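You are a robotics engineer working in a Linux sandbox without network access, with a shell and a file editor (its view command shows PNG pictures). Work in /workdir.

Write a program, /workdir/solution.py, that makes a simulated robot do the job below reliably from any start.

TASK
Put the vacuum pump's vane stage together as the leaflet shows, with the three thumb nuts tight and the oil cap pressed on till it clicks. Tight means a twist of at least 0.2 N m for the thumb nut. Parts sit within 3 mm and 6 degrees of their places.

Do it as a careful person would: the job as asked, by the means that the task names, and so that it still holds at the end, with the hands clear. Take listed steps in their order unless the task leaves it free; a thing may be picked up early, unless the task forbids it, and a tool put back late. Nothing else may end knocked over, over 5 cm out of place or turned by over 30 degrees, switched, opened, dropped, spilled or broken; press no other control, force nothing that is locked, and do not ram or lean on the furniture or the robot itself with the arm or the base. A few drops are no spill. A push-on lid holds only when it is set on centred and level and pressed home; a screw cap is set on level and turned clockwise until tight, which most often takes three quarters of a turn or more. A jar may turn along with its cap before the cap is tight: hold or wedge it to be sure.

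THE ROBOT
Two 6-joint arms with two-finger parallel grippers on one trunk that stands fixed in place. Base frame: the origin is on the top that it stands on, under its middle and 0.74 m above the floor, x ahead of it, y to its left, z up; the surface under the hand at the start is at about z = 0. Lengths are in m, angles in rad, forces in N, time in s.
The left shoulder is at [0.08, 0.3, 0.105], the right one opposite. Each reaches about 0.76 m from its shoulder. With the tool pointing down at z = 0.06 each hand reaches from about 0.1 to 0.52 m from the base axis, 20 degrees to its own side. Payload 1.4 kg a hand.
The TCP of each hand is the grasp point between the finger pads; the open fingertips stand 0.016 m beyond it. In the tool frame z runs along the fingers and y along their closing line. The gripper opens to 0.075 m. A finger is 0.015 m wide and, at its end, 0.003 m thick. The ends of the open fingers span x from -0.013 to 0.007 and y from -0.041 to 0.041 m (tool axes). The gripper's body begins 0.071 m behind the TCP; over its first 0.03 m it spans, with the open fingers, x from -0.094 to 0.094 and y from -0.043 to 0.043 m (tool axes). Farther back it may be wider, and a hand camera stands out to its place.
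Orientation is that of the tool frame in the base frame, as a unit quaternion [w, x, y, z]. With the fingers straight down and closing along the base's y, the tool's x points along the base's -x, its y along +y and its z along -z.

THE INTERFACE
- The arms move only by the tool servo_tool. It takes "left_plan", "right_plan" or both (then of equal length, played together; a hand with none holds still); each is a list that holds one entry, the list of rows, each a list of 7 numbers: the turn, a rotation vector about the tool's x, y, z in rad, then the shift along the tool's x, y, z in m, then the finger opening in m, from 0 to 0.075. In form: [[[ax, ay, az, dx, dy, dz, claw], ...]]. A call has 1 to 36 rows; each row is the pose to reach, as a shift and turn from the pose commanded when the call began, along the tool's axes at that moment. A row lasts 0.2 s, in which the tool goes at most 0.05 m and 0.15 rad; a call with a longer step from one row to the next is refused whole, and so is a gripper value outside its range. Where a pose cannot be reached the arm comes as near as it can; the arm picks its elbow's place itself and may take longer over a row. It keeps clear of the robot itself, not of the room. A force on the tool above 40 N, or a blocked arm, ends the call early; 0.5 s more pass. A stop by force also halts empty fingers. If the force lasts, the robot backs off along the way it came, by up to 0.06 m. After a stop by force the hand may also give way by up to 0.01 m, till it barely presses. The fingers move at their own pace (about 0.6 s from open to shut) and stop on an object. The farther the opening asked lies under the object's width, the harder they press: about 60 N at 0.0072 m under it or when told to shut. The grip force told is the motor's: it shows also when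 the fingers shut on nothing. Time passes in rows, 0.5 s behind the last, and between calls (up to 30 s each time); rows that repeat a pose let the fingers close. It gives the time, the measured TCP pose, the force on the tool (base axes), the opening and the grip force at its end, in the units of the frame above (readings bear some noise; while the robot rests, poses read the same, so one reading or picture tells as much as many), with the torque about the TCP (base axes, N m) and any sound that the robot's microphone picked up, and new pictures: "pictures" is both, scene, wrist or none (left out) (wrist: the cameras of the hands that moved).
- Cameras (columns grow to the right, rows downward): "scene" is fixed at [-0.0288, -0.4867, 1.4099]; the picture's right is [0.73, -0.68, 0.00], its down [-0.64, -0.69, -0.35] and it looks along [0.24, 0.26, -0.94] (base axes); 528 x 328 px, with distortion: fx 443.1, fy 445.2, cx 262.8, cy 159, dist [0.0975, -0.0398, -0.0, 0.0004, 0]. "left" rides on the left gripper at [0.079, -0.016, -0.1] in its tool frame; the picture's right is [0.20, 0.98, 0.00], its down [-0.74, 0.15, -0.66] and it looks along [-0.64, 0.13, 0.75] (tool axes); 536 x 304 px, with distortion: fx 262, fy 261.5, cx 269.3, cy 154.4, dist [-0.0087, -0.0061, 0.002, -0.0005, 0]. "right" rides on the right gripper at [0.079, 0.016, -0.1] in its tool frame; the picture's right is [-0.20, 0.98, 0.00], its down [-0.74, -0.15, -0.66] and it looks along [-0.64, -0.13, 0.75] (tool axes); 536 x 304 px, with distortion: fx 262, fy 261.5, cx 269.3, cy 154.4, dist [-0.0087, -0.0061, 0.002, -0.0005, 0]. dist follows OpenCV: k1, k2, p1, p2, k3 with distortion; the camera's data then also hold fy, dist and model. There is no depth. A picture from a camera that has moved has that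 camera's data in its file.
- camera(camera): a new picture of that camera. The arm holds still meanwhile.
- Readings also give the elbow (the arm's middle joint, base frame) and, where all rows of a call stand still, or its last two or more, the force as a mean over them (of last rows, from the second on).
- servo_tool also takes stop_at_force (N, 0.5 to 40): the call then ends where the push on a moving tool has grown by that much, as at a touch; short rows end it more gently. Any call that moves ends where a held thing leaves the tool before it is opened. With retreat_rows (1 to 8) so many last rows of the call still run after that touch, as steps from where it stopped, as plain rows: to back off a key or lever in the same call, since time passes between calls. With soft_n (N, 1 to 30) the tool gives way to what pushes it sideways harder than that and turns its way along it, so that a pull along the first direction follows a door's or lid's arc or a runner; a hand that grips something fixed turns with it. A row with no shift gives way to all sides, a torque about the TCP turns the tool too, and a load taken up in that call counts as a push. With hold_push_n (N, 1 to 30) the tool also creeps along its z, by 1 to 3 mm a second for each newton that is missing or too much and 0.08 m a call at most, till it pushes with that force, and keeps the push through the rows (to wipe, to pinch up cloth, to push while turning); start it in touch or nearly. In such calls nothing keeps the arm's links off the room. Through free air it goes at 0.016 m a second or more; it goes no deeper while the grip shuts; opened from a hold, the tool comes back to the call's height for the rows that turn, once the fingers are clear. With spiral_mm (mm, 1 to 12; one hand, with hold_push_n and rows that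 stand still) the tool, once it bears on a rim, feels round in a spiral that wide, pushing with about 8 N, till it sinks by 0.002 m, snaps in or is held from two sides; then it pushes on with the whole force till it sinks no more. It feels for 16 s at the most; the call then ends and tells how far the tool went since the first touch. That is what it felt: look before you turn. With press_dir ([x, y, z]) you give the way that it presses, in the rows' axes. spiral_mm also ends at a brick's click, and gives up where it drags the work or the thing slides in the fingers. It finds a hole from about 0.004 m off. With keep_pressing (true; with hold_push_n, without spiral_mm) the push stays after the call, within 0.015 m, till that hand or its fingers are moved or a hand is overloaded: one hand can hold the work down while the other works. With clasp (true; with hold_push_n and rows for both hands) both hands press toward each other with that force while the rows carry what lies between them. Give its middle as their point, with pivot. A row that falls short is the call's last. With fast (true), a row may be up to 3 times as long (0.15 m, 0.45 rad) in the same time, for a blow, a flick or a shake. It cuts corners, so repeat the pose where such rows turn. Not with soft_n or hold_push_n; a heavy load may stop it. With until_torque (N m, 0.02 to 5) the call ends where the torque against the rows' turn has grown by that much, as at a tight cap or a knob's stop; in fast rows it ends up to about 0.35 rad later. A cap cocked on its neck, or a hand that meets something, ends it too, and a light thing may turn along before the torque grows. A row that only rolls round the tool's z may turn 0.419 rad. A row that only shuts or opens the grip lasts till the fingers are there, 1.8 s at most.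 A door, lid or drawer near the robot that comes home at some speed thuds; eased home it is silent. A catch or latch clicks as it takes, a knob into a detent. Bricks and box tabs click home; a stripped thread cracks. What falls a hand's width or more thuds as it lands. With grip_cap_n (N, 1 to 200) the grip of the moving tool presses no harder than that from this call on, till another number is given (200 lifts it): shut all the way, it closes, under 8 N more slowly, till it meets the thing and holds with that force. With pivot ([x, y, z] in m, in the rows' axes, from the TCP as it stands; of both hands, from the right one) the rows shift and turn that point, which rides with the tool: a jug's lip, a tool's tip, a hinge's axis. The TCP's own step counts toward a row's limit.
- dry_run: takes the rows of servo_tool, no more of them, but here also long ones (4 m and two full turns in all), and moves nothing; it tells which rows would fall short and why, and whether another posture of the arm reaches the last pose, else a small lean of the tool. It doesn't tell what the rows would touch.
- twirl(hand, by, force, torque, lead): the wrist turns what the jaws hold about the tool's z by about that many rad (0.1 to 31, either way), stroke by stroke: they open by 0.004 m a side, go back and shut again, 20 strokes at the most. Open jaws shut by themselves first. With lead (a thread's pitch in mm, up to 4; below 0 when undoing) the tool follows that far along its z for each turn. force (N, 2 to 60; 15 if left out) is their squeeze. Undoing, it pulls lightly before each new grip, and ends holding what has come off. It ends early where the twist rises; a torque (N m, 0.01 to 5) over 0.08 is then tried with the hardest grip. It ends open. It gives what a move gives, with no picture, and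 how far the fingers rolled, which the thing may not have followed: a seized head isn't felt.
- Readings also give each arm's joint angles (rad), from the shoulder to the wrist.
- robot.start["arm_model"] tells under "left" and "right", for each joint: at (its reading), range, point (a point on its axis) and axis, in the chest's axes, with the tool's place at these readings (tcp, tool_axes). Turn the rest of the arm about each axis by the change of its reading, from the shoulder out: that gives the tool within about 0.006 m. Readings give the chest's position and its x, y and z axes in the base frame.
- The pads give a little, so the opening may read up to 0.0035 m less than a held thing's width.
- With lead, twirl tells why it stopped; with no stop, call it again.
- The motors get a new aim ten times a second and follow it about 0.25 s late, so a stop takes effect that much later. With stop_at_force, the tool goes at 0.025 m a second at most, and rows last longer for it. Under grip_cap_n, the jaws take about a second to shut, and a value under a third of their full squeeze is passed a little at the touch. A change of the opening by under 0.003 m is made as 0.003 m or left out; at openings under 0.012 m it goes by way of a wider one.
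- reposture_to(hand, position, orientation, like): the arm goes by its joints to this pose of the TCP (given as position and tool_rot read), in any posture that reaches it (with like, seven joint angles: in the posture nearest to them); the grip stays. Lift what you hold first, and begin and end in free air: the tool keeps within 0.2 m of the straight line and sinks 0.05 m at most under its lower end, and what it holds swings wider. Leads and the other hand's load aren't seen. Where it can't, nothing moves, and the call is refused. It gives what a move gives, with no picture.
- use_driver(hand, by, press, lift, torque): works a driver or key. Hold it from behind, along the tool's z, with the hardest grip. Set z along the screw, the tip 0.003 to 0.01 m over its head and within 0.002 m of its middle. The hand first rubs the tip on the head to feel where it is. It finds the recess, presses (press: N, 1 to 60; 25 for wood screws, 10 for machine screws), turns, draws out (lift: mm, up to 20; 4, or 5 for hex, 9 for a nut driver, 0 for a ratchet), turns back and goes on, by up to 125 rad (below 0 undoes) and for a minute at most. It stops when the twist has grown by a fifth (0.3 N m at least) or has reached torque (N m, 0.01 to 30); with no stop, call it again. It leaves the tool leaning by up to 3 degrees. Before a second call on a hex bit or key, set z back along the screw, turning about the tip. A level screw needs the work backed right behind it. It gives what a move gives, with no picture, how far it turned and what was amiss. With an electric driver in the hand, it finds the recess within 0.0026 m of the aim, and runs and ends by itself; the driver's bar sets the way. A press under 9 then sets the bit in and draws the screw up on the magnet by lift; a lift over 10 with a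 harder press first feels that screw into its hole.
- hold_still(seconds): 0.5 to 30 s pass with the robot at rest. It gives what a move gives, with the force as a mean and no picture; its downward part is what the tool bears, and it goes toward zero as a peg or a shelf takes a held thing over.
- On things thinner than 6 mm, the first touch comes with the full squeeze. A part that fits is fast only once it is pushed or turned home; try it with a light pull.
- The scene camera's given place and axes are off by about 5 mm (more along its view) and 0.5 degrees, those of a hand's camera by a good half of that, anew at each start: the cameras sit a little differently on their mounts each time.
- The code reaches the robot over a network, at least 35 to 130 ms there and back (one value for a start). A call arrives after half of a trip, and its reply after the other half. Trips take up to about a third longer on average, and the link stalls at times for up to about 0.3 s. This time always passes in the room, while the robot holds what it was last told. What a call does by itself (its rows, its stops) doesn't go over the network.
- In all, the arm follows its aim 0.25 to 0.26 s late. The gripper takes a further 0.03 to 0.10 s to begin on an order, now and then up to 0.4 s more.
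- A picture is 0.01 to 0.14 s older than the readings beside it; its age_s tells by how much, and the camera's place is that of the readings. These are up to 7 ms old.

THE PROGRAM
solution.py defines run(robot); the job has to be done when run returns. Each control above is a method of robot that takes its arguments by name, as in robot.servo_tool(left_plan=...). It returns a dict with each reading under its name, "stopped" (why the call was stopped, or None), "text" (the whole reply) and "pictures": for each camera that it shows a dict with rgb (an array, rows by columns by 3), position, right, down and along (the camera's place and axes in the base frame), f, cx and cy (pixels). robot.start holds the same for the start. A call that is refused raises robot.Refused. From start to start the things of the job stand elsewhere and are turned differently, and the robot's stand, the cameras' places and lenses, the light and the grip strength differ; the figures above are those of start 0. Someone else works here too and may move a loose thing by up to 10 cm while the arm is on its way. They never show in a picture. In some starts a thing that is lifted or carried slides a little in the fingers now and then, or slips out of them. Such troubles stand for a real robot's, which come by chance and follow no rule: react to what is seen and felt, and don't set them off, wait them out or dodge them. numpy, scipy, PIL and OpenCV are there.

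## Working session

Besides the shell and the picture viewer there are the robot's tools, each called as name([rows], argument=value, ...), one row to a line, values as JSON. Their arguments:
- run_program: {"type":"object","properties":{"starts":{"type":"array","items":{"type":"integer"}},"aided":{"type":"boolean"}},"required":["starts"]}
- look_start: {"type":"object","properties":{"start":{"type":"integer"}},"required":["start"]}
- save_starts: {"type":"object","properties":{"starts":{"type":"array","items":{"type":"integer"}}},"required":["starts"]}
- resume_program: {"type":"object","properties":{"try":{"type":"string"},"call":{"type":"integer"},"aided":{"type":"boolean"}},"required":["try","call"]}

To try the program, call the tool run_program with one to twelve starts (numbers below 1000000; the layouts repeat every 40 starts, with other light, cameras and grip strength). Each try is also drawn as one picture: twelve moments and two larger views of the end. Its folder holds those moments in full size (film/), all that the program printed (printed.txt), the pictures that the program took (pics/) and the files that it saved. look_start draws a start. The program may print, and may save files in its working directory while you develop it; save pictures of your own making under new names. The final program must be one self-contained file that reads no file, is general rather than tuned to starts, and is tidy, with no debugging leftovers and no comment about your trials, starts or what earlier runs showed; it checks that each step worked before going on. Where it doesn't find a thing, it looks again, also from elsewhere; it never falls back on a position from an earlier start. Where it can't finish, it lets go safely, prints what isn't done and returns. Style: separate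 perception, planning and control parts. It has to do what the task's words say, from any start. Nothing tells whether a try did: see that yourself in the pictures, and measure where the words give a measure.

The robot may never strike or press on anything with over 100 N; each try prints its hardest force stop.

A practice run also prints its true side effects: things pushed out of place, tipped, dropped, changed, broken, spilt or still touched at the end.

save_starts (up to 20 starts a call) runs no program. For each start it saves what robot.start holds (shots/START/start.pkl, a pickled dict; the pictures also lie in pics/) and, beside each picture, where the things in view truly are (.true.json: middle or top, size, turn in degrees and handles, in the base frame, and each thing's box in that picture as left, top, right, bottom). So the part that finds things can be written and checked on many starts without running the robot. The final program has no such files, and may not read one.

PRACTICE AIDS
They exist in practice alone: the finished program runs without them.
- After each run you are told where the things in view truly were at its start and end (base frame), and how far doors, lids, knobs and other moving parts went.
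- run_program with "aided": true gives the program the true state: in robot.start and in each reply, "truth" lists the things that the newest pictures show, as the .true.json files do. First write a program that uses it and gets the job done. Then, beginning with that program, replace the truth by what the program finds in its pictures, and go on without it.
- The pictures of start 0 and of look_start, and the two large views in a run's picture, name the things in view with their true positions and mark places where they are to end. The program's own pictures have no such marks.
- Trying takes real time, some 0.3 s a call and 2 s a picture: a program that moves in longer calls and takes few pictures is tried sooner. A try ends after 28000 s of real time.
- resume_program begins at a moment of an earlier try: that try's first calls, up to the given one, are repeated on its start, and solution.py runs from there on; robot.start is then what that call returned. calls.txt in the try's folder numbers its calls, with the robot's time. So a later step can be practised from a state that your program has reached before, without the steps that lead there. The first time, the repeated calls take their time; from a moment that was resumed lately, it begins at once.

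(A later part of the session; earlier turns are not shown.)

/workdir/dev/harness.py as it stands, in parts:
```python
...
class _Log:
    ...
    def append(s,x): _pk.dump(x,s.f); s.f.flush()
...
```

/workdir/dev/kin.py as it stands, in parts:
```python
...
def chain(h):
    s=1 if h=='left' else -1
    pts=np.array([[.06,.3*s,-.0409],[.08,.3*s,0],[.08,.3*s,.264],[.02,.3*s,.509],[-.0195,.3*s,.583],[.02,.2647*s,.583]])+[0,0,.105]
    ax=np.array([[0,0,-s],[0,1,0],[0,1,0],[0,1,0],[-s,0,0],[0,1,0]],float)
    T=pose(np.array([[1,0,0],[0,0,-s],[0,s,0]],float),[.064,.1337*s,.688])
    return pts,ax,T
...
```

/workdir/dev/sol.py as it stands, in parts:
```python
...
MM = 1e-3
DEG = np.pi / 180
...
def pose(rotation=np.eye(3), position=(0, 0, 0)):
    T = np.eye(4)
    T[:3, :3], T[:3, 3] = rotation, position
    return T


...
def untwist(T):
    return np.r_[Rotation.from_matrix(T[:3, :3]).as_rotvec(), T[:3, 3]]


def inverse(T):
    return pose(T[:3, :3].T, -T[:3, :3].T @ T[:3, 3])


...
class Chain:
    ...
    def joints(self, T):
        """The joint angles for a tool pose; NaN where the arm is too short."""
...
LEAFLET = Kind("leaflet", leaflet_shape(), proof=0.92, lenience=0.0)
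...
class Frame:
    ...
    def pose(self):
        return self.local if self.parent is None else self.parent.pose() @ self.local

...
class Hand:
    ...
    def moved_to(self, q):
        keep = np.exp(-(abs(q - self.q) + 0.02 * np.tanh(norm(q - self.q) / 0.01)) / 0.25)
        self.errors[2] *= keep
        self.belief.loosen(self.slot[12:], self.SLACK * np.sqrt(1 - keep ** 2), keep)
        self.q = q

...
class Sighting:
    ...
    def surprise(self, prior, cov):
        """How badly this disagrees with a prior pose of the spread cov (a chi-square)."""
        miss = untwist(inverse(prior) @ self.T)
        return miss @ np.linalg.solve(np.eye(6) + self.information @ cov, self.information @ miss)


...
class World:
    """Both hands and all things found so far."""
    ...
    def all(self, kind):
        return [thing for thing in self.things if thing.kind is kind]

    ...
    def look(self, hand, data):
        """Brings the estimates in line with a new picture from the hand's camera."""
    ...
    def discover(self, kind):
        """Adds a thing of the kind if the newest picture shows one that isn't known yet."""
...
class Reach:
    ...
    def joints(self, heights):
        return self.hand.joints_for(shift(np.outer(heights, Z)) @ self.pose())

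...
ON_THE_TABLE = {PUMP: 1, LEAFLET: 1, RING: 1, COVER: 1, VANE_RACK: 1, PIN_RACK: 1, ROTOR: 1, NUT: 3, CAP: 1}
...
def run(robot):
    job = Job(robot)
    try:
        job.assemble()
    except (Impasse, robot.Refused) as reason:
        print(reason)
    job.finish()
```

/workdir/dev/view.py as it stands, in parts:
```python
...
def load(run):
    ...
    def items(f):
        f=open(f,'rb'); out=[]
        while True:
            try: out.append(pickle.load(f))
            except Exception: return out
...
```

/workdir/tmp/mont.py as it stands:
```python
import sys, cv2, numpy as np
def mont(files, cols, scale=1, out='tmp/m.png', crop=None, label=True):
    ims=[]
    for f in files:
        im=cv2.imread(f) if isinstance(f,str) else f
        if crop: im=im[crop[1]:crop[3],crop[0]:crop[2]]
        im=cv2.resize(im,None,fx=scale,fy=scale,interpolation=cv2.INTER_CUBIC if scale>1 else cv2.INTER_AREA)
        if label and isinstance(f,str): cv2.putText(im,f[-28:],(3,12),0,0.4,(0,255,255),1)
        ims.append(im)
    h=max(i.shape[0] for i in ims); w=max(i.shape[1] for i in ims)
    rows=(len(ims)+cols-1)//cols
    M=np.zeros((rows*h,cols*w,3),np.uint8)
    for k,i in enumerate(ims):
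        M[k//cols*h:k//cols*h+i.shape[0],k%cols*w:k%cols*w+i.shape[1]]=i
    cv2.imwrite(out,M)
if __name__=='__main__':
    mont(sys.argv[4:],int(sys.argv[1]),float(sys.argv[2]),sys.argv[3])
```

```bash
cd /workdir && cat src/10_geometry.py; sed -n 1,140p src/60_control.py
```

```text
# ======================================================================================
# Geometry and kinematics
# ======================================================================================

def norm(v):
    return np.linalg.norm(v, axis=-1)


def unit(v):
    return v / np.maximum(norm(v), 1e-12)[..., None]


def skew(v):
    return np.array([[0, -v[2], v[1]], [v[2], 0, -v[0]], [-v[1], v[0], 0]])


def pose(rotation=np.eye(3), position=(0, 0, 0)):
    T = np.eye(4)
    T[:3, :3], T[:3, 3] = rotation, position
    return T


def shift(*position):
    """The shift by x, y, z, by a vector, or by each of a stack of vectors."""
    v = np.asarray(position[0] if len(position) == 1 else position, float)
    T = np.tile(np.eye(4), v.shape[:-1] + (1, 1))
    T[..., :3, 3] = v
    return T


def spin(axis, angles):
    """The turn (or turns) about an axis through the origin, as 4 x 4 matrices."""
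    K = np.zeros((4, 4))
    K[:3, :3] = skew(axis)
    a = np.asarray(angles, float)[..., None, None]
    return np.eye(4) + np.sin(a) * K + (1 - np.cos(a)) * (K @ K)


def twist(d):
    """The pose made of a rotation vector d[:3] and a shift d[3:]."""
    return pose(cv2.Rodrigues(np.array(d[:3], float))[0], d[3:])


def untwist(T):
    return np.r_[Rotation.from_matrix(T[:3, :3]).as_rotvec(), T[:3, 3]]


def inverse(T):
    return pose(T[:3, :3].T, -T[:3, :3].T @ T[:3, 3])


def apply(T, points):
    return points @ np.swapaxes(T[..., :3, :3], -1, -2) + T[..., None, :3, 3]


def adjoint(T):
    """Carries a small twist from the frame T to the frame that T is given in."""
    A = np.zeros((6, 6))
    A[:3, :3] = A[3:, 3:] = T[:3, :3]
    A[3:, :3] = skew(T[:3, 3]) @ T[:3, :3]
    return A


def angle_between(a, b):
    return np.arccos(np.clip(np.sum(unit(a) * unit(b), axis=-1), -1, 1))


def yaw_of(T):
    return np.arctan2(T[1, 0] - T[0, 1], T[0, 0] + T[1, 1])


DOWN = pose(np.diag([-1.0, 1, -1]))
JOINT_LOW = np.array([-2.583, -1.536, 0.035, -1.536, 0.035, -2.059])
JOINT_HIGH = np.array([3.019, 2.059, 3.054, 1.536, 3.107, 2.059])


class Chain:
    """The nominal kinematics of one arm. Joint vectors and poses may come in stacks."""

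    def __init__(self, side):
        self.side = side
        self.base = np.array([0.06, 0.3 * side, 0.105])
        self.points = self.base + np.array([[0, 0, 0], [0.02, 0, 0], [0.02, 0, 0.264], [-0.04, 0, 0.509],
                                            [-0.04, 0, 0.583], [-0.04, 0, 0.583]])
        self.axes = np.array([-side * Z, Y, Y, Y, -side * X, Y])
        self.rest = pose(np.c_[X, side * Z, -side * Y], self.points[5] + [0.044, -0.1663 * side, 0])

    def links(self, q):
        """The tool's pose, and a point on each joint's axis with its direction."""
        T, points, axes = np.broadcast_to(np.eye(4), q.shape[:-1] + (4, 4)), [], []
        for j, (point, axis) in enumerate(zip(self.points, self.axes)):
            points.append(T[..., :3, :3] @ point + T[..., :3, 3])
            axes.append(T[..., :3, :3] @ axis)
            step = spin(axis, q[..., j])
            step[..., :3, 3] = point - step[..., :3, :3] @ point
            T = T @ step
        return T @ self.rest, np.stack(points, -2), np.stack(axes, -2)

    def tool(self, q):
        return self.links(q)[0]

    def jacobian(self, q, point):
        """Rows: the turn of the tool and the shift of a point that rides with it."""
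        _, points, axes = self.links(q)
        return np.r_[axes.T, np.cross(axes, point - points).T]

    def lever(self, q, point):
        """The lever that a weight at a point of the tool has on each joint."""
        T, points, axes = self.links(q)
        return (np.cross(apply(T, np.array([point])) - points, -Z) * axes).sum(-1)

    def joints(self, T):
        """The joint angles for a tool pose; NaN where the arm is too short."""
        x, z = T[..., :3, 0], T[..., :3, 2]
        wrist = T[..., :3, 3] - 0.1663 * z - 0.044 * x - self.base
        azimuth = np.arctan2(wrist[..., 1], wrist[..., 0])
        out = np.stack([np.cos(azimuth), np.sin(azimuth), 0 * azimuth], -1)
        lean = np.arctan2((z * out).sum(-1), z[..., 2]) % (2 * np.pi)
        swing = np.arccos(np.clip(-self.side * (z * np.cross(Z, out)).sum(-1), -1, 1))
        a = (wrist * out).sum(-1) - 0.02 - 0.074 * np.sin(lean)
        b = wrist[..., 2] - 0.074 * np.cos(lean)
        upper, lower = 0.264, np.hypot(0.06, 0.245)
        cosine = (a * a + b * b - upper ** 2 - lower ** 2) / (2 * upper * lower)
        bend = np.arccos(np.where(abs(cosine) < 1, cosine, np.nan))
        shoulder = np.arctan2(a, b) - np.arctan2(lower * np.sin(bend), upper + lower * np.cos(bend))
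        elbow = bend + np.arctan2(0.06, 0.245)
        unrolled = np.cos(lean)[..., None] * out - np.sin(lean)[..., None] * Z
        roll = np.arctan2((x * np.cross(z, unrolled)).sum(-1), (x * unrolled).sum(-1))
        return np.stack([-self.side * azimuth, shoulder, elbow, lean - shoulder - elbow, swing,
                         -self.side * roll], -1)


def joint_margin(q):
    """How far the joints are from the ends of their ranges; -1 for no solution."""
    return np.nan_to_num(np.minimum(q - JOINT_LOW, JOINT_HIGH - q).min(-1), nan=-1.0)
# ======================================================================================
# Control: moving one arm against the friction of its joints
# ======================================================================================

def read_pose(reply, name):
    w, x, y, z = reply[name + "_tool_rot"]
    return pose(Rotation.from_quat([x, y, z, w]).as_matrix(), reply[name + "_position"])


def read_joints(reply, hand):
    """The joint readings, sharpened by the tool's pose, which is told with more digits."""
    q = np.array(reply[hand.name + "_joint angles"])[[0, 1, 3, 4, 5, 6]]
    T, told = hand.chain.tool(q), read_pose(reply, hand.name)
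    miss = np.r_[untwist(told @ inverse(T))[:3], told[:3, 3] - T[:3, 3]]
    J, weight = hand.chain.jacobian(q, T[:3, 3]), np.repeat([8e-4, 1e-4], 3) ** -2
    return q + np.linalg.solve(J.T @ (J * weight[:, None]) + np.eye(6) / 7e-4 ** 2, J.T @ (weight * miss))


STIFFNESS = np.array([80.0, 80, 80, 10, 10, 10])  # of the joints, in N m per rad
SCATTER = np.array([2.1, 3.6, 4.2, 3.3, 2.3, 2.8]) * 1e-3  # of where they come to rest


class Lag:
    """A joint stops short of its aim by its friction, and droops under weight. This learns by how
    much, with a small Kalman filter for each joint."""

    def __init__(self, hand):
        self.hand = hand
        # Columns: friction and its growth with reach and with load, then the same for droop.
        self.terms = MM * np.array([[10, 0, 0, 0, 0, 0], [20, 60, 30, -2, -10, -120], [21, 20, 35, -4, -30, -120],
                                    [24, 0, 250, 0, 0, -980], [22, 0, 200, 0, 0, -980], [18, 0, 0, 0, 0, -980]])
        sigma = abs(self.terms) * [0.25, 0.25, 0.8, 0.25, 0.25, 0.25] + MM * np.array([1, 15, 0, 3, 25, 0])
        self.cov = sigma[:, :, None] ** 2 * np.eye(6)

    def causes(self, q, heading):
        own, load = self.hand.levers(q)
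        own = own - [0, 0.25, 0.25, 0, 0, 0]
        return np.stack(np.broadcast_arrays(heading, heading * own, heading * abs(load), 1, own, load), -1)

    def aim(self, q, heading=0.0):
        """The aim that brings the joints to q, each coming from the side that its heading tells."""
        return q + (self.causes(q, heading) * self.terms).sum(-1)

    def learn(self, miss, heading, driven, scatter):
        self.cov[:, [0, 3], [0, 3]] += 0.0005 ** 2
        for j, causes in zip(np.flatnonzero(driven), self.causes(self.hand.q, heading)[driven]):
            gain = self.cov[j] @ causes / (causes @ self.cov[j] @ causes + scatter ** 2 + 0.1 * miss[j] ** 2)
            self.terms[j] -= gain * miss[j]
            self.cov[j] -= np.outer(gain, causes @ self.cov[j])


class Arm:
    """Turns joint paths into rows for one arm, and passes what it is told on to the world."""

    def __init__(self, robot, world, hand):
        self.robot, self.world, self.hand, self.name = robot, world, hand, hand.name
        self.lag, self.command, self.opening, self.clicked = Lag(hand), None, WIDE_OPEN, False
        self.take(robot.start)

    def take(self, reply):
        """Passes a reply's readings and pictures on to the world."""
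        self.reply = reply
        self.clicked |= any(sound in str(reply.get("heard")) for sound in ("snap", "click"))
        for hand in self.world.hands.values():
            hand.moved_to(read_joints(reply, hand))
            hand.gap = reply[hand.name + "_finger_gap"]
        if reply.get("stopped") or any("out of reach" in key for key in reply):
            self.command = None
        empty = self.hand.gap < 0.5 * self.hand.held_gap or "left the tool" in str(reply["stopped"])
        if self.hand.held is not None and empty:
            self.world.lose(self.hand.held)
            raise Slip("it slipped out of the fingers")
        if reply is not self.robot.start and self.name in (reply.get("pictures") or {}):
            self.world.look(self.hand, reply["pictures"][self.name])

    def anchor(self):
        """Makes the commanded pose, which the rows count from, a known one."""
        T = self.hand.chain.tool(self.lag.aim(self.hand.q))
        x, y, z, w = Rotation.from_matrix(T[:3, :3]).as_quat().tolist()
        with contextlib.suppress(self.robot.Refused):
            self.take(self.robot.reposture_to(hand=self.name, position=T[:3, 3].tolist(), orientation=[w, x, y, z]))
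        self.command = T

    def send(self, aims, look=False, openings=None, **options):
        """Runs through the joint aims, one row each, with more rows where a step is too long."""
        if self.command is None:
            self.anchor()
        chain = self.hand.chain
        openings = np.broadcast_to(self.opening if openings is None else openings, len(aims))
        rows, last = [], self.command
        for T, opening in zip(chain.tool(np.asarray(aims)), openings):
            step = untwist(inverse(last) @ T)
            count = int(max(norm(step[:3]) / 0.148, norm(step[3:]) / 0.049)) + 1
            rows += [(last @ twist(step * k / count), float(opening)) for k in range(1, count + 1)]
            last = T
        self.opening = float(openings[-1])
        while rows and self.command is not None:
            now, rows = rows[:36], rows[36:]
            plan = [[*untwist(inverse(self.command) @ T).tolist(), opening] for T, opening in now]
            self.command = now[-1][0]
            self.take(self.robot.servo_tool(**{self.name + "_plan": [plan]}, **options,
                                            pictures="wrist" if look and not rows else "none"))
        return self.command is not None

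    def paced(self, path, stride):
        """The path cut into rows of even length that start and end gently."""
        T = self.hand.chain.tool(path)
        turn = np.arccos(np.clip((np.einsum("nij,nij->n", T[1:, :3, :3], T[:-1, :3, :3]) - 1) / 2, -1, 1))
        along = np.r_[0, np.cumsum(np.maximum(norm(np.diff(T[:, :3, 3], axis=0)) / stride, turn / 0.125))]
        marks = np.cumsum(np.r_[0.5, np.ones(max(0, int(np.ceil(along[-1] - 1)))), 0.5])
        return np.array([np.interp(marks / marks[-1] * along[-1], along, joint) for joint in path.T]).T

    def follow(self, path, stride=0.04, look=False, learn=True, **options):
        """Follows a path of joint vectors that begins where the arm is."""
        start = self.hand.q
        marks = self.paced(np.asarray(path), stride)
        steps = np.diff(marks, axis=0, prepend=start[None])
        heading = np.clip(steps / 0.0008, -1, 1)
        aims = self.lag.aim(np.r_[[start], marks, marks[-1:], marks[-1:]],
                            np.r_[heading[:1], heading, heading[-1:], 0 * heading[:1]])
        done = self.send(np.clip(aims, JOINT_LOW + 0.003, JOINT_HIGH - 0.003), look, **options)
        trace("follow", self, start, marks, aims, learn)
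        miss = self.hand.q - marks[-1]
        far = abs(marks[-1] - start).max() > 0.4
        if done and learn:
            driven = (abs(heading[-1]) == 1) & (abs(marks[-1] - start) > 0.004) & (abs(miss) < 0.02)
            self.lag.learn(miss, heading[-1], driven, 0.01 if far else 0.004)
        if far or learn and abs(miss).max() > 0.015:
            self.command = None
        return done

    def line_to(self, tool):
        """The path that takes the true tool straight to a pose."""
        start = self.hand.pose()
        step = untwist(inverse(start) @ tool)
        count = int(max(norm(step[:3]) / 0.1, norm(step[3:]) / 0.01)) + 1
        path = self.hand.joints_for(np.array([start @ twist(step * k / count) for k in range(1, count + 1)]))
        if joint_margin(path).min() < -0.04:
            raise Trouble("the arm cannot reach that pose")
        return np.r_[[self.hand.q], path]
```

```bash
cd /workdir && cat src/30_perception.py; cat dev/cp.py
```

```text
# ======================================================================================
# Perception: one Kalman filter holds the errors of both arms and the poses of all things.
# It is fed by fitting the edges of the shapes to the pictures.
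# ======================================================================================

def spread(tilt, yaw, across, height):
    """Standard deviations of a pose, from degrees and mm."""
    return np.array([tilt * DEG, tilt * DEG, yaw * DEG, across * MM, across * MM, height * MM])


def level(T, sigma):
    """The covariance of the pose T, from standard deviations along the base's axes."""
    axes = np.kron(np.eye(2), T[:3, :3])
    return axes.T @ np.diag(np.square(sigma)) @ axes


def batches(count, size):
    return [slice(start, start + size) for start in range(0, count, size)]


class Belief:
    """The joint covariance of all estimates. Each estimate keeps its own mean."""

    def __init__(self):
        self.cov, self.members = np.zeros((0, 0)), []

    def add(self, member, size):
        self.cov = np.pad(self.cov, (0, size))
        self.members.append(member)
        return np.arange(len(self.cov) - size, len(self.cov))

    def loosen(self, slot, sigma, keep=1.0):
        self.cov[slot] *= np.reshape(keep, (-1, 1))
        self.cov[:, slot] *= keep
        self.cov[slot, slot] += np.square(sigma)

    def relation(self, a, b):
        """The pose of frame b in frame a, and how it depends on the estimates."""
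        Tb = b.pose()
        return inverse(a.pose()) @ Tb, adjoint(inverse(Tb)) @ (b.jacobian() - a.jacobian())

    def update(self, a, b, measured, information, pull=np.zeros(6)):
        """Takes in a measurement of the pose of b in a."""
        total = np.zeros(len(self.cov))
        for _ in range(3):
            T, J = self.relation(a, b)
            gain = self.cov @ J.T @ np.linalg.inv(np.eye(6) + information @ J @ self.cov @ J.T)
            step = gain @ (pull + information @ (untwist(inverse(T) @ measured) + J @ total)) - total
            for member in self.members:
                member.correct(step[member.slot])
            total += step
            if abs(step).max() < 2e-3:
                break
        self.cov -= gain @ information @ J @ self.cov
        self.cov = (self.cov + self.cov.T) / 2


class Frame:
    """An estimated pose, relative to a parent frame or to the base frame."""

    def __init__(self, belief, parent=None, local=np.eye(4), sigma=np.zeros(6)):
        self.belief, self.slot = belief, belief.add(self, 6)
        self.put(parent, local, sigma)

    def put(self, parent, local, sigma):
        self.parent, self.local = parent, local
        self.belief.loosen(self.slot, 0.0, keep=0.0)
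        self.belief.cov[np.ix_(self.slot, self.slot)] = level(self.pose(), sigma)

    def correct(self, step):
        self.local = self.local @ twist(step)

    def turn_by(self, change):
        """Gives the frame other axes in the same body."""
        cov, A = self.belief.cov, adjoint(inverse(change))
        self.local, cov[self.slot] = self.local @ change, A @ cov[self.slot]
        cov[:, self.slot] = cov[:, self.slot] @ A.T

    def pose(self):
        return self.local if self.parent is None else self.parent.pose() @ self.local

    def jacobian(self):
        J = np.zeros((6, len(self.belief.cov))) if self.parent is None else self.parent.jacobian()
        J[:, self.slot] += adjoint(self.pose())
        return J


class Hand:
    """Where the tool truly is: each joint differs from its reading by an offset, by sag under
    weight and by some slack that changes as the arm moves."""

    SLACK = np.full(6, 2.5e-3)

    def __init__(self, belief, name):
        side = 1 if name == "left" else -1
        self.belief, self.name, self.chain = belief, name, Chain(side)
        self.slot, self.errors = belief.add(self, 18), np.zeros((3, 6))
        belief.loosen(self.slot, np.r_[np.full(6, 0.04), np.full(6, 0.04), self.SLACK])
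        self.q, self.gap, self.held, self.held_gap, self.finger_looks = np.zeros(6), 0.075, None, 0.0, 0
        axes = Rotation.from_matrix(np.array([[0.203 * side, 0.9792, 0], [-0.7385, 0.1531 * side, -0.6567],
                                              [-0.643, 0.1333 * side, 0.7542]]).T).as_matrix()
        self.camera_y = -0.0164 * side
        self.camera = Frame(belief, self, pose(axes, [0.0787, self.camera_y, -0.1002]), spread(0.25, 0.25, 2.7, 2.7))

    def correct(self, step):
        self.errors += step.reshape(3, 6)

    def moved_to(self, q):
        keep = np.exp(-(abs(q - self.q) + 0.02 * np.tanh(norm(q - self.q) / 0.01)) / 0.25)
        self.errors[2] *= keep
        self.belief.loosen(self.slot[12:], self.SLACK * np.sqrt(1 - keep ** 2), keep)
        self.q = q

    def levers(self, q):
        """On each joint: the lever of the gripper's own weight, and the moment of its load in kg m."""
        own = self.chain.lever(q, (-0.035, 0, -0.1))
        if self.held is None:
            return own, 0 * own
        return own, self.held.kind.weight * self.chain.lever(q, self.held.local[:3, 3] + 0.012 * self.held.local[:3, 2])

    def strain(self, q):
        own, load = self.levers(q)
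        return own + load / 0.7

    def error(self, q):
        return self.errors[0] + self.errors[1] * self.strain(q) + self.errors[2]

    def pose_at(self, q):
        return self.chain.tool(q + self.error(q))

    def pose(self):
        return self.pose_at(self.q)

    def joints_for(self, T):
        """The joint readings at which the tool truly has the pose (or poses) T."""
        true = self.chain.joints(T)
        return true - self.error(true - self.error(true))

    def jacobian(self, q=None):
        q = self.q if q is None else q
        J = np.zeros((6, len(self.belief.cov)))
        by_joint = self.chain.jacobian(q + self.error(q), np.zeros(3))
        J[:, self.slot] = np.c_[by_joint, by_joint * self.strain(q), by_joint]
        return J

    def doubt(self, q, frame):
        """The standard deviation of the TCP's place against a frame, with the joints at q."""
        J = (adjoint(inverse(self.pose_at(q))) @ (frame.jacobian() - self.jacobian(q)))[3:]
        return np.sqrt(np.trace(J @ self.belief.cov @ J.T))

    def fingers(self):
        return finger_shape(self.gap, self.camera.local[1, 3])


class Picture:
    """A picture with its lens, prepared for finding edges."""

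    def __init__(self, data, covered_rows=0):
        self.rgb = data["rgb"].astype(np.float32)
        self.focal = np.float32([data["f"], data.get("fy", data["f"])])
        self.centre = np.float32([data["cx"], data["cy"]])
        self.dist = np.float32(data.get("dist", np.zeros(5)))
        self.size = np.array([self.rgb.shape[1], self.rgb.shape[0] - covered_rows])
        r, g, b = np.moveaxis(self.rgb, 2, 0)
        self.channels = np.dstack([cv2.GaussianBlur((r + g + b) / 3, (0, 0), 0.6),
                                   cv2.GaussianBlur(1.3 * (r - g), (0, 0), 0.9),
                                   cv2.GaussianBlur(0.4 * (r + g) - 0.8 * b, (0, 0), 0.9)])
        self.slopes = [cv2.Sobel(self.channels, -1, *d) / 8 for d in ((1, 0), (0, 1))]
        self.grain = max(0.6, float(np.median(norm(self.slopes[0]))))
        self.maps = {}

    def project(self, points):
        p = points[..., :2] / np.maximum(points[..., 2:], 1e-3)
        x, y = p[..., 0], p[..., 1]
        k1, k2, p1, p2, _ = self.dist
        r2 = np.minimum(x * x + y * y, 2.0)
        k = 1 + k1 * r2 + k2 * r2 * r2
        bent = np.stack([x * k + 2 * p1 * x * y + p2 * (r2 + 2 * x * x),
                         y * k + p1 * (r2 + 2 * y * y) + 2 * p2 * x * y], -1)
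        return bent * self.focal + self.centre

    def shows(self, uv, border=2):
        return ((uv > border) & (uv < self.size - 1 - border)).all(-1)

    def sample(self, image, uv, interpolation=cv2.INTER_LINEAR):
        return cv2.remap(image, uv.astype(np.float32), None, interpolation, borderMode=cv2.BORDER_REPLICATE)

    def mask(self, colour):
        return colour(*cv2.split(cv2.GaussianBlur(self.rgb, (0, 0), 1.0))).astype(np.uint8)

    def shows_colour(self, colour, spots):
        """Whether a fair share of some spots, given in the camera's frame, have a colour close by."""
        u, v = np.moveaxis(np.clip(self.project(spots) + 0.5, 0, self.size - 1).astype(int), -1, 0)
        return cv2.dilate(self.mask(colour), np.ones((5, 5)))[v, u].mean(-1) > 0.7

    def nearest_edges(self, uv, normals, reach):
        """The offset of the best edge along each normal, and its weight from 0 (none) to 1."""
        offsets = np.arange(-reach - 1, reach + 1.01, 0.5)
        beside = np.c_[-normals[:, 1], normals[:, 0]]
        line = uv[:, None] + offsets[:, None] * normals[:, None]
        profile = sum(self.sample(self.channels, line + k * beside[:, None], cv2.INTER_CUBIC) for k in (-1, 0, 1)) / 3
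        slope = norm(profile[:, 2:] - profile[:, :-2])
        before, peak, after, offsets = slope[:, :-2], slope[:, 1:-1], slope[:, 2:], offsets[2:-2]
        is_edge = (peak >= before) & (peak > after) & (peak > 2 * self.grain)
        merit = is_edge * np.sqrt(peak) * np.exp(-0.5 * (offsets / (0.7 * reach)) ** 2)
        best = np.arange(len(uv)), merit.argmax(1)
        a, b, c = before[best], peak[best], after[best]
        return (offsets[best[1]] + 0.25 * (a - c) / np.minimum(a - 2 * b + c, -1e-6),
                is_edge[best] * b / (b + 4 * self.grain))

    def edge_maps(self, blur):
        """For eight directions of the normal: how much each pixel looks like such an edge."""
        if None not in self.maps:
            across = [norm(self.slopes[0] * np.cos(a) + self.slopes[1] * np.sin(a)) for a in np.arange(8) * np.pi / 8]
            strength = [np.maximum(across[k] - across[k - 4], 0).astype(np.float32) for k in range(8)]
            self.maps[None] = [s / (s + 4 * self.grain) for s in strength]
        if blur not in self.maps:
            box = np.ones((2 * int(blur / 1.5) + 1,) * 2)
            maps = np.array([cv2.GaussianBlur(cv2.dilate(m, box), (0, 0), 0.7 * blur) for m in self.maps[None]])
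            maps[:, [0, self.size[1] - 1]] = maps[:, :, [0, -1]] = 0.15
            self.maps[blur] = maps
        return self.maps[blur]

    def edge_score(self, uv, normals, blur):
        """The mean of the edge maps over the last axis of the points."""
        direction = np.round(np.arctan2(normals[..., 1], normals[..., 0]) * 8 / np.pi).astype(int) % 8
        u, v = (np.clip(uv[..., k] + 0.5, 0, self.size[k] - 1).astype(int) for k in (0, 1))
        return self.edge_maps(blur)[direction, v, u].mean(-1)


class Outline:
    """The edges of a shape that a picture should show when the shape has the pose T in the camera.
    Blockers are other shapes with their poses in the camera."""

    def __init__(self, picture, shape, T, blockers=(), most=700):
        self.picture = picture
        eye = inverse(T)[:3, 3]
        points, tangents = shape.edges(eye)
        seen = apply(T, points)
        uv = picture.project(seen)
        in_view = (seen[:, 2] > 0.03) & picture.shows(uv)
        length = norm(picture.project(seen + MM * tangents @ T[:3, :3].T) - uv) * in_view
        self.spacing = max(2.0, length.sum() / most)
        chosen = np.flatnonzero(np.diff(np.floor(np.cumsum(length) / self.spacing), prepend=0))
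        chosen = chosen[~shape.hides(points[chosen], eye, -0.2 * MM)]
        for other, pose_of_other in blockers:
            into = inverse(pose_of_other)
            chosen = chosen[~other.hides(apply(into, seen[chosen]), into[:3, 3], 0.7 * MM)]
        self.points, self.tangents = points[chosen], tangents[chosen]
        self.length = len(chosen) * self.spacing

    def at(self, T):
        """Pixels, unit normals, and how the pixels move with a small twist of the shape."""
        seen = apply(T, self.points)
        depth = np.maximum(seen[:, 2], 0.02)
        lens = np.zeros((len(seen), 2, 3))
        lens[:, 0, 0] = lens[:, 1, 1] = 1
        lens[:, :, 2] = -seen[:, :2] / depth[:, None]
        by_shift = (lens * self.picture.focal[:, None] / depth[:, None, None]) @ T[:3, :3]
        along = unit(np.einsum("nij,nj->ni", by_shift, self.tangents))
        by_turn = np.cross(self.points[:, None], by_shift)
        return self.picture.project(seen), np.c_[along[:, 1], -along[:, 0]], np.concatenate([by_turn, by_shift], 2)

    def search(self, T, cov, count=3):
        """The few poses, within the spread cov about T, that lay the outline best on edges."""
        uv, normals, J = (a[::max(1, len(self.points) // 160)] for a in self.at(T))
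        root = np.linalg.cholesky(cov + 1e-12 * np.eye(6))
        _, pixels, ways = np.linalg.svd(np.einsum("ni,nij->nj", normals, J @ root) / np.sqrt(len(uv)),
                                        full_matrices=False)
        step = 1.5
        while np.prod(2 * np.floor(3.2 * pixels / step) + 1) > 60000:
            step *= 1.1
        axes = [np.arange(-n, n + 1) * step / max(p, 1e-9) for p, n in zip(pixels, np.floor(3.2 * pixels / step))]
        grid = np.stack(np.meshgrid(*axes), -1).reshape(-1, len(axes))
        grid = grid[norm(grid) < 3.5]
        twists = grid @ ways @ root.T
        score = np.concatenate([self.picture.edge_score(uv + np.tensordot(twists[batch], J, (1, 2)),
                                                        normals, round(step / 1.5))
                                for batch in batches(len(grid), 500)]) * (1 - 0.012 * norm(grid) ** 2)
        found, least = [], 0.85 * score.max()
        while len(found) < count and score.max() >= least:
            best = score.argmax()
            found.append(T @ twist(twists[best]))
            score[norm((grid - grid[best]) * pixels) < 1.6 * step] = -1
        return found

    def refine(self, T, prior, cov, reaches):
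        """Pulls the outline onto the edges nearby; the prior pose holds it with the spread cov."""
        stiffness = np.linalg.inv(cov + 1e-12 * np.eye(6))
        for reach in reaches:
            uv, normals, J = self.at(T)
            offsets, weights = self.picture.nearest_edges(uv, normals, reach)
            J = np.einsum("ni,nij->nj", normals, J)
            step = np.zeros(6)
            for _ in range(2):
                robust = weights / (1 + ((offsets - J @ step) / (0.3 * reach)) ** 2)
                information = J.T @ (J * robust[:, None]) * self.spacing
                pull = J.T @ (robust * offsets) * self.spacing
                step = np.linalg.solve(information + stiffness, pull + stiffness @ untwist(inverse(T) @ prior))
            T = T @ twist(step)
        support = np.mean(np.minimum(1.5 * weights, 1) * np.exp(-0.5 * ((offsets - J @ step) / 0.6) ** 2))
        return Sighting(T, information, pull - information @ step, support, self.length)


class Sighting:
    """A pose fitted to a picture: how well it is pinned down, and what share of the outline agrees."""

    def __init__(self, T, information, pull, support, length):
        soften = np.linalg.inv(np.eye(6) + information * spread(0.06, 0.06, 0.08, 0.08) ** 2)
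        self.T, self.information, self.pull = T, soften @ information, soften @ pull
        self.support, self.length = support, length

    def surprise(self, prior, cov):
        """How badly this disagrees with a prior pose of the spread cov (a chi-square)."""
        miss = untwist(inverse(prior) @ self.T)
        return miss @ np.linalg.solve(np.eye(6) + self.information @ cov, self.information @ miss)


def fit_shape(picture, shape, prior, cov, blockers=()):
    """Fits a shape to a picture near its expected pose in the camera; None if it is out of sight."""
    outline = Outline(picture, shape, prior, blockers)
    if outline.length < 24:
        return None
    tries = [outline.refine(T, prior, cov, (3, 2)) for T in outline.search(prior, cov)]
    best = max(tries, key=lambda t: t.support - t.surprise(prior, cov) / outline.length)
    outline = Outline(picture, shape, best.T, blockers)
    return outline.refine(best.T, prior, cov, (2, 1.5, 1.5)) if outline.length >= 24 else None


def room_in_view(points):
    """How far points (in the frame of a hand's camera) lie inside the part of its view that the
    shut fingers leave free."""
    x, y, z = np.moveaxis(points, -1, 0)
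    past_fingers = np.maximum(0.85 * abs(x) - 0.53 * (y + 0.2 * z), -y - 0.2 * z)
    return np.minimum.reduce([z - abs(x), y + 0.58 * z, 0.4 * z - y, past_fingers])


def upper_edges(shape, rest):
    """The points and tangents of the edges of a resting shape that show from above, well mixed."""
    eye = apply(inverse(rest), 10 * Z[None])[0]
    points, tangents = shape.edges(eye)
    upper = np.flatnonzero(~shape.hides(points + 3 * MM * unit(eye), eye, 0.1 * MM))
    upper = upper[np.argsort(np.arange(len(upper)) * 0.618 % 1)]
    return points[upper], tangents[upper]


def scan(picture, camera, points, tangents, places, turns, count, facing=-2.0):
    """The few placements, each one of the places and turns, that lay some edges best on edges of the
    picture. facing is the least cosine between the turned z axis and the way to the camera."""
    into = inverse(camera)
    offsets = (apply(turns, points[:150]) @ into[:3, :3].T).astype(np.float32)
    ways = (tangents[:150] @ np.swapaxes(into[:3, :3] @ turns[:, :3, :3], 1, 2)).astype(np.float32)
    origins = apply(into, places).astype(np.float32)
    place, turn = np.nonzero(np.float32(unit(camera[:3, 3] - places)) @ np.float32(turns[:, :3, 2].T) > facing)
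    for used, kept in ((6, 60000), (20, 4000), (150, 1000)) if len(place) else ():
        scores = []
        for batch in batches(len(place), 40000 // used):
            seen, way = origins[place[batch], None] + offsets[turn[batch], :used], ways[turn[batch], :used]
            along = way[..., :2] * seen[..., 2:] - seen[..., :2] * way[..., 2:]
            scores.append(picture.edge_score(picture.project(seen), along[..., ::-1] * np.float32([1, -1]), 2))
        score = np.concatenate(scores)
        best = np.flatnonzero(score >= np.quantile(score, max(0.0, 1 - kept / len(score))))
        best = best[np.argsort(-score[best])]
        place, turn = place[best], turn[best]
    found, apart = [], 0.008 + 0.05 * np.ptp(points, axis=0).max()
    while len(found) < count and len(place):
        found.append(shift(places[place[0]]) @ turns[turn[0]])
        turned = norm(turns[turn, :3, :3] - turns[turn[0], :3, :3]).max(1)
        other = (norm(places[place] - places[place[0]]) > apart) | (turned > 0.39)
        place, turn = place[other], turn[other]
    return found


def leaning_discs(picture, camera, shape, places):
    """Rough poses of a lugged disc at any tilt, with its middle at one of the places. Its circles tell
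    its axis, and then the lugs tell its turn about that."""
    points, tangents = upper_edges(shape, np.eye(4))
    circles = abs((unit(points * [1, 1, 0]) * tangents).sum(1)) < 1e-6
    axes = np.concatenate([spin(Z, np.arange(0, 2 * np.pi - 0.1, 0.2 / np.sin(tilt))) @ spin(X, tilt)
                           for tilt in np.arange(0.2, 1.7, 0.2)]) @ shift(-shape.middle * Z)
    return [T for rough in scan(picture, camera, points[circles], tangents[circles], places, axes, 30, facing=0.5)
            for T in scan(picture, camera, points, tangents, np.zeros((1, 3)),
                          rough @ spin(Z, np.arange(0, 360, 3) * DEG), 1)]


def lying_pins(picture, camera):
    """The poses of pins that lie on the table. Their sides mirror it, but a bright streak runs along each."""
    found = []
    for border in cv2.findContours(picture.mask(glinting), cv2.RETR_LIST, cv2.CHAIN_APPROX_NONE)[0]:
        rays = np.c_[(border[:, 0] - picture.centre) / picture.focal, np.ones(len(border))] @ camera[:3, :3].T
        points = camera[:3, 3] + rays * (0.006 - camera[2, 3]) / np.minimum(rays[:, 2:], -0.1)
        (x, y), (a, b), degrees = cv2.minAreaRect(np.float32(points[:, :2]))
        if 0.029 < max(a, b) < 0.039 and min(a, b) < 0.0095 and picture.shows(border).all():
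            found.append(shift(x, y, 0) @ spin(Z, -((90 * (a > b) - degrees) % 180) * DEG) @ PIN.rests[1])
    return found
import sys,glob,pickle; sys.path.insert(0,'/workdir/dev')
from view import *
def job_at(run,n):
    r,_,st=str(run).partition(':'); d=glob.glob(f'/workdir/runs/{int(r):03d}_start{st or "*"}')[0]
    ns=[int(f.split('cp')[-1][:-4]) for f in glob.glob(d+'/cp*.pkl')]; n=max(k for k in ns if k<=n)
    class U(pickle.Unpickler):
        def persistent_load(s,n): return eval('sol.'+n)
    job=U(open(f'{d}/cp{n}.pkl','rb')).load()
    for h in job.world.hands.values(): h.camera_y=-.0164*h.chain.side
    return job
np.set_printoptions(precision=2,suppress=True,linewidth=200)
```

```bash
cd /workdir && head -20 dev/view.py; cat > dev/picrep.py <<'E'
from cp import *
import json,os
def pictures(run):
    r,_,st=run.partition(':'); d=glob.glob(f'/workdir/runs/{int(r):03d}_start{st}')[0]
    for f in sorted(glob.glob(d+'/pics/*.png')):
        n,h=os.path.basename(f)[:-4].split('_')
        if h=='scene' or int(n)==0: continue
        j=json.load(open(f[:-3]+'json')); j['rgb']=cv2.imread(f)[...,::-1].copy()
        yield int(n),h,j
def picrep(run,last,verbose=True):
    w=World(); nominal={h:w.hands[h].camera.local.copy() for h in w.hands}; N=[0]
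    def tr(what,*a):
        if what=='sight':
            hand,thing,fit,T,cov=a; d=untwist(inverse(T)@fit.T)
            if verbose: print(N[0],f'     see {thing.name[:9]:9s} sup {fit.support:.2f} len {fit.length:4.0f} chi {fit.surprise(T,cov):5.1f}',np.r_[d[:3]/DEG,d[3:]/MM].round(1))
        else: print(N[0],what,*a)
    sol.trace=tr
    for view,(n,h,j) in enumerate(pictures(run),-2):
        if n>last: break
        N[0]=f'{n}{h[0]}'; hand=w.hands[h]
        cam=pose(Rotation.from_matrix(np.c_[j['right'],j['down'],j['along']]).as_matrix(),j['position'])
        hand.moved_to(hand.chain.joints(cam@inverse(nominal[h]))); hand.gap=0.075 if view<0 else 0.0
        w.look(hand,j)
        if view<0: continue
        missing=lambda:[k for k,c in ON_THE_TABLE.items() if len(w.all(k))<c]
        for kind in missing():
            if kind is LEAFLET and view>=8: continue
            w.lenience[kind]=kind.lenience*np.interp(view,(3,9,24),(0,.65,1))
            while kind in missing() and w.discover(kind): pass
        if not missing(): print('all found at',n); break
    for h in w.hands.values(): print(h.name,(h.errors[:2]/DEG).round(1).tolist())
    return w
if __name__=='__main__': picrep(sys.argv[1],int(sys.argv[2]))
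E
python dev/picrep.py 51:321 88 | cut -c1-130
```

```text
import sys,pickle; sys.path.insert(0,'/workdir/dev'); sys.path.insert(0,'/workdir/tmp')
from sol import *
import sol
from mont import mont
KIND={v.name:v for v in vars(sol).values() if isinstance(v,Kind)}
def load(run):
    import glob
    r,_,st=str(run).partition(':')
    import os
    d=glob.glob(f'/workdir/runs/{int(r):03d}_start{st or "*"}')[0]
    if os.path.exists(d+'/log.pkl'): return pickle.load(open(d+'/log.pkl','rb'))
    def items(f):
        f=open(f,'rb'); out=[]
        while True:
            try: out.append(pickle.load(f))
            except Exception: return out
    LOG=items(d+'/calls.pkl'); LOG[0][1]['n0']=int(open(d+'/n0').read()) if os.path.exists(d+'/n0') else 0
    return LOG,items(d+'/events.pkl')
def picof(LOG,n):
    off=getattr(LOG,'off',0); P=LOG[n][2]['pictures']; h=[k for k in P if k!='scene'][0]; return P[h],h
7r found leaflet 0.99 272 [ 628.1 -320.   132.5] [-0.  0.  1.] -12
7r found thumb nut 0.72 94 [373.7  20.9  11. ] [-0. -0.  1.] 0
11r      see leaflet   sup 0.99 len  378 chi  41.0 [  2.5  -7.8   2.3 -17.6 -35.   45.7]
11r      see thumb nut sup 0.84 len  120 chi   3.8 [ -0.5  -0.2   2.2  -2.4  -1.3 -16.1]
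11r found pump base 0.82 954 [ 288.7 -210.3   51.5] [0. 0. 1.] -3
11r found thumb nut 0.82 118 [ 184.3 -138.    11. ] [ 0. -0.  1.] 0
11r found oil cap 0.7 98 [293.7 -67.    8. ] [-0. -0.  1.] 0
14r      see pump base sup 0.83 len  981 chi   9.8 [-0.7  0.6 -0.3  4.4 -1.5 -1.2]
14r      see leaflet   sup 0.88 len  324 chi   7.6 [-0.1 -0.1 -0.1  0.4  2.9  0.7]
14r      see thumb nut sup 0.85 len  114 chi   0.3 [ 0.  -0.  -0.2  0.4  0.3 -0. ]
14r      see oil cap   sup 0.64 len   66 chi   0.6 [ 0.  -0.  -0.2  0.6  0.5 -0. ]
14r found end cover 0.8 498 [ 331.  -422.5   15.5] [ 0. -0.  1.] 23
17r      see thumb nut sup 0.79 len   84 chi   0.9 [ 0.  -0.1  0.2  1.5  1.5  0.5]
17r      see thumb nut sup 0.88 len   70 chi   0.8 [-0.1 -0.   0.5  0.6 -1.2 -0.2]
17r found stator ring 0.79 664 [265.6 139.3  14. ] [ 0. -0.  1.] -69
17r found pin rack 0.92 186 [377.5  96.7   7.4] [-0. -0.  1.] -2
17r found rotor 0.81 282 [559.6 -21.6  14. ] [-0.  0.  1.] 35
20r      see pump base sup 0.73 len  364 chi   1.6 [ 0.   0.5 -0.2  0.1 -0.1 -0.2]
20r      see leaflet   sup 0.83 len  310 chi   1.9 [-0.1 -0.1 -0.3 -0.3 -0.4  0.3]
20r      see pin rack  sup 0.96 len  138 chi   1.5 [ 0.  -0.   0.1  1.3 -0.7  0.3]
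20r      see stator ri sup 0.81 len  640 chi   0.9 [-0.1  0.1  0.2 -0.9  0.2 -0. ]
20r      see rotor     sup 0.82 len  184 chi   1.3 [ 0.   0.  -0.3  0.4 -1.  -0.2]
20r      see thumb nut sup 0.85 len   96 chi   0.2 [ 0.  -0.  -0.   0.1  0.3 -0.1]
20r      see thumb nut sup 0.82 len   96 chi   0.5 [-0.   0.   0.1  0.3  0.4 -0. ]
20r      see oil cap   sup 0.75 len   82 chi   0.0 [ 0.   0.  -0.   0.1  0.  -0. ]
22r      see pump base sup 0.84 len  870 chi   0.7 [-0.   0.2  0.1 -0.2  0.3 -0.2]
22r      see leaflet   sup 0.90 len  418 chi  11.0 [ 0.8 -0.3  0.2  0.9  1.4 -0.1]
22r      see thumb nut sup 0.80 len  106 chi   0.0 [ 0.  -0.  -0.   0.   0.1 -0.1]
22r      see thumb nut sup 0.79 len  104 chi   1.9 [-0.1 -0.  -0.2  0.4 -0.5 -0.5]
22r      see oil cap   sup 0.69 len   82 chi   1.4 [-0.  -0.   0.1  0.1 -0.7 -0.3]
28l      see stator ri sup 0.82 len  734 chi   1.2 [-0.  -0.2  2.5 -5.8 10.6 -2.6]
28l      see pin rack  sup 0.94 len  186 chi   0.8 [ 0.1 -0.4  0.2  0.6  2.   1.8]
28l      see thumb nut sup 0.80 len  110 chi   0.4 [ 0.2  0.   0.  -0.1 -0.1 -1. ]
31l      see stator ri sup 0.82 len  740 chi   3.1 [-0.1 -0.4 -0.1  3.  -1.7 -0.7]
31l      see pin rack  sup 0.94 len  202 chi   0.8 [-0.  -0.3 -0.1  0.3  0.1  1.7]
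31l      see thumb nut sup 0.81 len  110 chi   0.1 [-0.1  0.1  0.  -0.1 -0.  -0.3]
31l      see thumb nut sup 0.83 len  120 chi   1.4 [-0.2  0.2  0.  -1.   0.   1.2]
31l      see oil cap   sup 0.69 len   92 chi   0.4 [-0.  -0.   0.  -0.  -0.5  0.1]
34l      see stator ri sup 0.86 len  396 chi   2.7 [-0.1  0.   0.2 -2.7 -0.1 -1.7]
36l      see pump base sup 0.88 len  406 chi   2.6 [-0.2 -0.2 -0.  -2.1 -1.9  3.2]
36l      see pin rack  sup 0.96 len  194 chi   0.7 [-0.  -0.1  0.2 -0.   0.7  0.1]
36l      see rotor     sup 0.78 len  282 chi   4.2 [ 0.1  0.1 -0.   1.1  0.7 -1.4]
36l      see thumb nut sup 0.89 len   86 chi   1.0 [-0.  -0.   0.   0.2  0.5 -0.2]
36l      see thumb nut sup 0.82 len   94 chi   0.4 [-0.   0.   0.   0.4 -0.2 -0.1]
36l      see oil cap   sup 0.71 len   76 chi   0.2 [-0.  -0.   0.   0.3  0.  -0.1]
42r      see pump base sup 0.82 len  504 chi   3.2 [-0.1  0.2 -0.4  0.9 -1.4  0.2]
42r      see leaflet   sup 0.95 len  198 chi   3.1 [-0.2 -0.1  0.2  0.6  1.2  0.7]
42r      see end cover sup 0.77 len  536 chi   0.3 [ 0.   0.  -0.2 -0.2  0.1 -0.2]
42r found vane rack 0.9 304 [ 210.5 -443.8    6.3] [-0. -0.  1.] -1
46r      see pin rack  sup 0.90 len  284 chi   2.9 [ 0.1  0.  -0.   2.8 -1.5  0.9]
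46r      see stator ri sup 0.79 len  802 chi   7.0 [-0.4  0.3  0.  -0.2 -0.4  1.3]
50r      see dowel pin sup 0.79 len  102 chi   2.6 [-0.1 -0.4 -0.1  1.2  1.6  2.9]
53r      see pin rack  sup 0.89 len  310 chi   1.1 [-0.1  0.4 -0.2 -0.2 -0.5 -1. ]
53r      see stator ri sup 0.80 len  570 chi   2.9 [-0.3  0.3 -0.1 -0.  -0.   1. ]
60r      see pin rack  sup 0.88 len  314 chi   0.8 [ 0.   0.2 -0.1 -0.2  0.7 -0.1]
60r      see stator ri sup 0.81 len  544 chi   1.4 [-0.1  0.2  0.  -0.2 -0.1  0.4]
60r      see dowel pin sup 0.54 len   58 chi   0.7 [ 0.3 -0.1 -0.  -0.1 -0.3  0. ]
63r      see pin rack  sup 0.92 len  238 chi   1.2 [ 0.3 -0.2  0.1  0.3  0.6  1.2]
63r      see rotor     sup 0.80 len  566 chi   5.9 [ 0.   0.   0.3  1.5 -1.2 -0.2]
63r      see dowel pin sup 0.78 len  122 chi  10.2 [-0.7  0.2 -0.   0.3  0.2  0.6]
63r      see dowel pin sup 0.81 len  106 chi   0.9 [-0.2  0.3 -0.   0.3  0.   0.1]
66r      see pin rack  sup 0.91 len  310 chi   0.9 [-0.2  0.3 -0.1  0.2 -0.8 -0.8]
66r      see stator ri sup 0.80 len  576 chi   1.4 [-0.1  0.2 -0.1 -0.   0.   0.5]
66r      see dowel pin sup 0.52 len   54 chi   1.0 [ 0.  -0.  -0.  -0.1 -0.3  0.1]
70r      see pin rack  sup 0.95 len  192 chi   2.6 [ 0.2  0.   0.2 -1.2  0.9  1.6]
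70r      see stator ri sup 0.70 len 1219 chi   3.7 [-0.2  0.1  0.2 -0.5  0.2  0.1]
70r      see dowel pin sup 0.81 len  110 chi   6.5 [-0.2  0.1  0.  -0.2  0.3  0.5]
70r      see dowel pin sup 0.75 len   90 chi   1.2 [-0.   0.2  0.  -0.3 -0.2 -0. ]
73r      see pin rack  sup 0.92 len  316 chi   1.0 [-0.1  0.3 -0.2 -0.1 -0.7 -0.8]
73r      see stator ri sup 0.81 len  572 chi   1.1 [-0.1  0.1 -0.  -0.  -0.   0.5]
73r      see dowel pin sup 0.49 len   58 chi   0.7 [ 0.1 -0.  -0.  -0.1 -0.2  0.1]
76r      see pin rack  sup 0.92 len  210 chi   0.6 [ 0.2  0.   0.  -0.5  0.7  0.3]
76r      see stator ri sup 0.66 len  432 chi   2.2 [-0.  -0.  -0.2  0.2  0.2  0.1]
76r      see rotor     sup 0.81 len  618 chi   3.4 [ 0.  -0.   0.3  1.3 -0.  -0.3]
76r      see dowel pin sup 0.83 len  120 chi   0.7 [-0.1  0.1 -0.  -0.1  0.1  0.1]
76r      see dowel pin sup 0.79 len   96 chi   0.3 [-0.   0.1  0.  -0.   0.1  0.1]
79r      see pin rack  sup 0.90 len  314 chi   1.1 [-0.1  0.2 -0.2  0.7 -0.9 -0.5]
79r      see stator ri sup 0.81 len  568 chi   1.3 [-0.1  0.1  0.  -0.  -0.2  0.4]
79r      see dowel pin sup 0.51 len   56 chi   0.5 [ 0.  -0.  -0.  -0.1 -0.2  0. ]
82r      see pin rack  sup 0.95 len  188 chi   1.4 [ 0.1 -0.   0.1 -1.   0.8  0.8]
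82r      see stator ri sup 0.70 len  696 chi   3.1 [-0.1  0.1 -0.3 -0.7  0.2 -0.1]
82r      see rotor     sup 0.68 len  190 chi   7.3 [-0.  -0.  -0.9  1.   0.5 -0. ]
82r      see dowel pin sup 0.82 len  116 chi   1.1 [-0.1  0.1  0.   0.1 -0.   0.1]
82r      see dowel pin sup 0.82 len   92 chi   0.0 [-0.  -0.1 -0.   0.  -0.   0. ]
85r      see pin rack  sup 0.91 len  314 chi   0.7 [-0.1  0.2 -0.1  0.6 -0.8 -0.4]
85r      see stator ri sup 0.80 len  556 chi   0.8 [-0.1  0.1 -0.1  0.1 -0.   0.3]
85r      see dowel pin sup 0.54 len   58 chi   1.0 [-0.  -0.1 -0.  -0.1 -0.2  0. ]
85r      see dowel pin sup 0.53 len   68 chi   0.3 [-0.2  0.1  0.   0.   0.1 -0. ]
left [[0.3, -0.4, -0.1, 2.2, -0.1, -1.8], [0.0, -0.1, -0.2, 0.3, -0.0, 0.0]]
right [[0.2, 0.1, -0.9, 4.3, 3.4, 2.8], [0.0, 1.1, 2.9, 0.6, -2.4, -0.0]]
```

```bash
cd /workdir && cat > dev/pm.py <<'E'
import glob,cv2,numpy as np,os,sys
r,_,st=sys.argv[1].partition(':'); d=glob.glob(f'/workdir/runs/{int(r):03d}_start{st}')[0]
a,b=int(sys.argv[2]),int(sys.argv[3]); step=int(sys.argv[4]) if len(sys.argv)>4 else 1
fs=sorted(glob.glob(d+'/pics/*.png'),key=lambda f:int(os.path.basename(f).split('_')[0]))
sel=[f for f in fs if a<=int(os.path.basename(f).split('_')[0])<=b and 'scene' not in f][::step][:16]
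ims=[]
for f in sel:
    im=cv2.resize(cv2.imread(f),(375,213),interpolation=cv2.INTER_AREA); n,h=os.path.basename(f).split('_'); cv2.putText(im,n+h[0],(5,205),0,0.7,(0,0,255),2); ims.append(im)
while len(ims)%4: ims.append(ims[0]*0)
cv2.imwrite('/workdir/tmp/a.png',np.vstack([np.hstack(ims[i:i+4]) for i in range(0,len(ims),4)]))
E
python dev/pm.py 51:321 5 60
```

```text
(no output)
```

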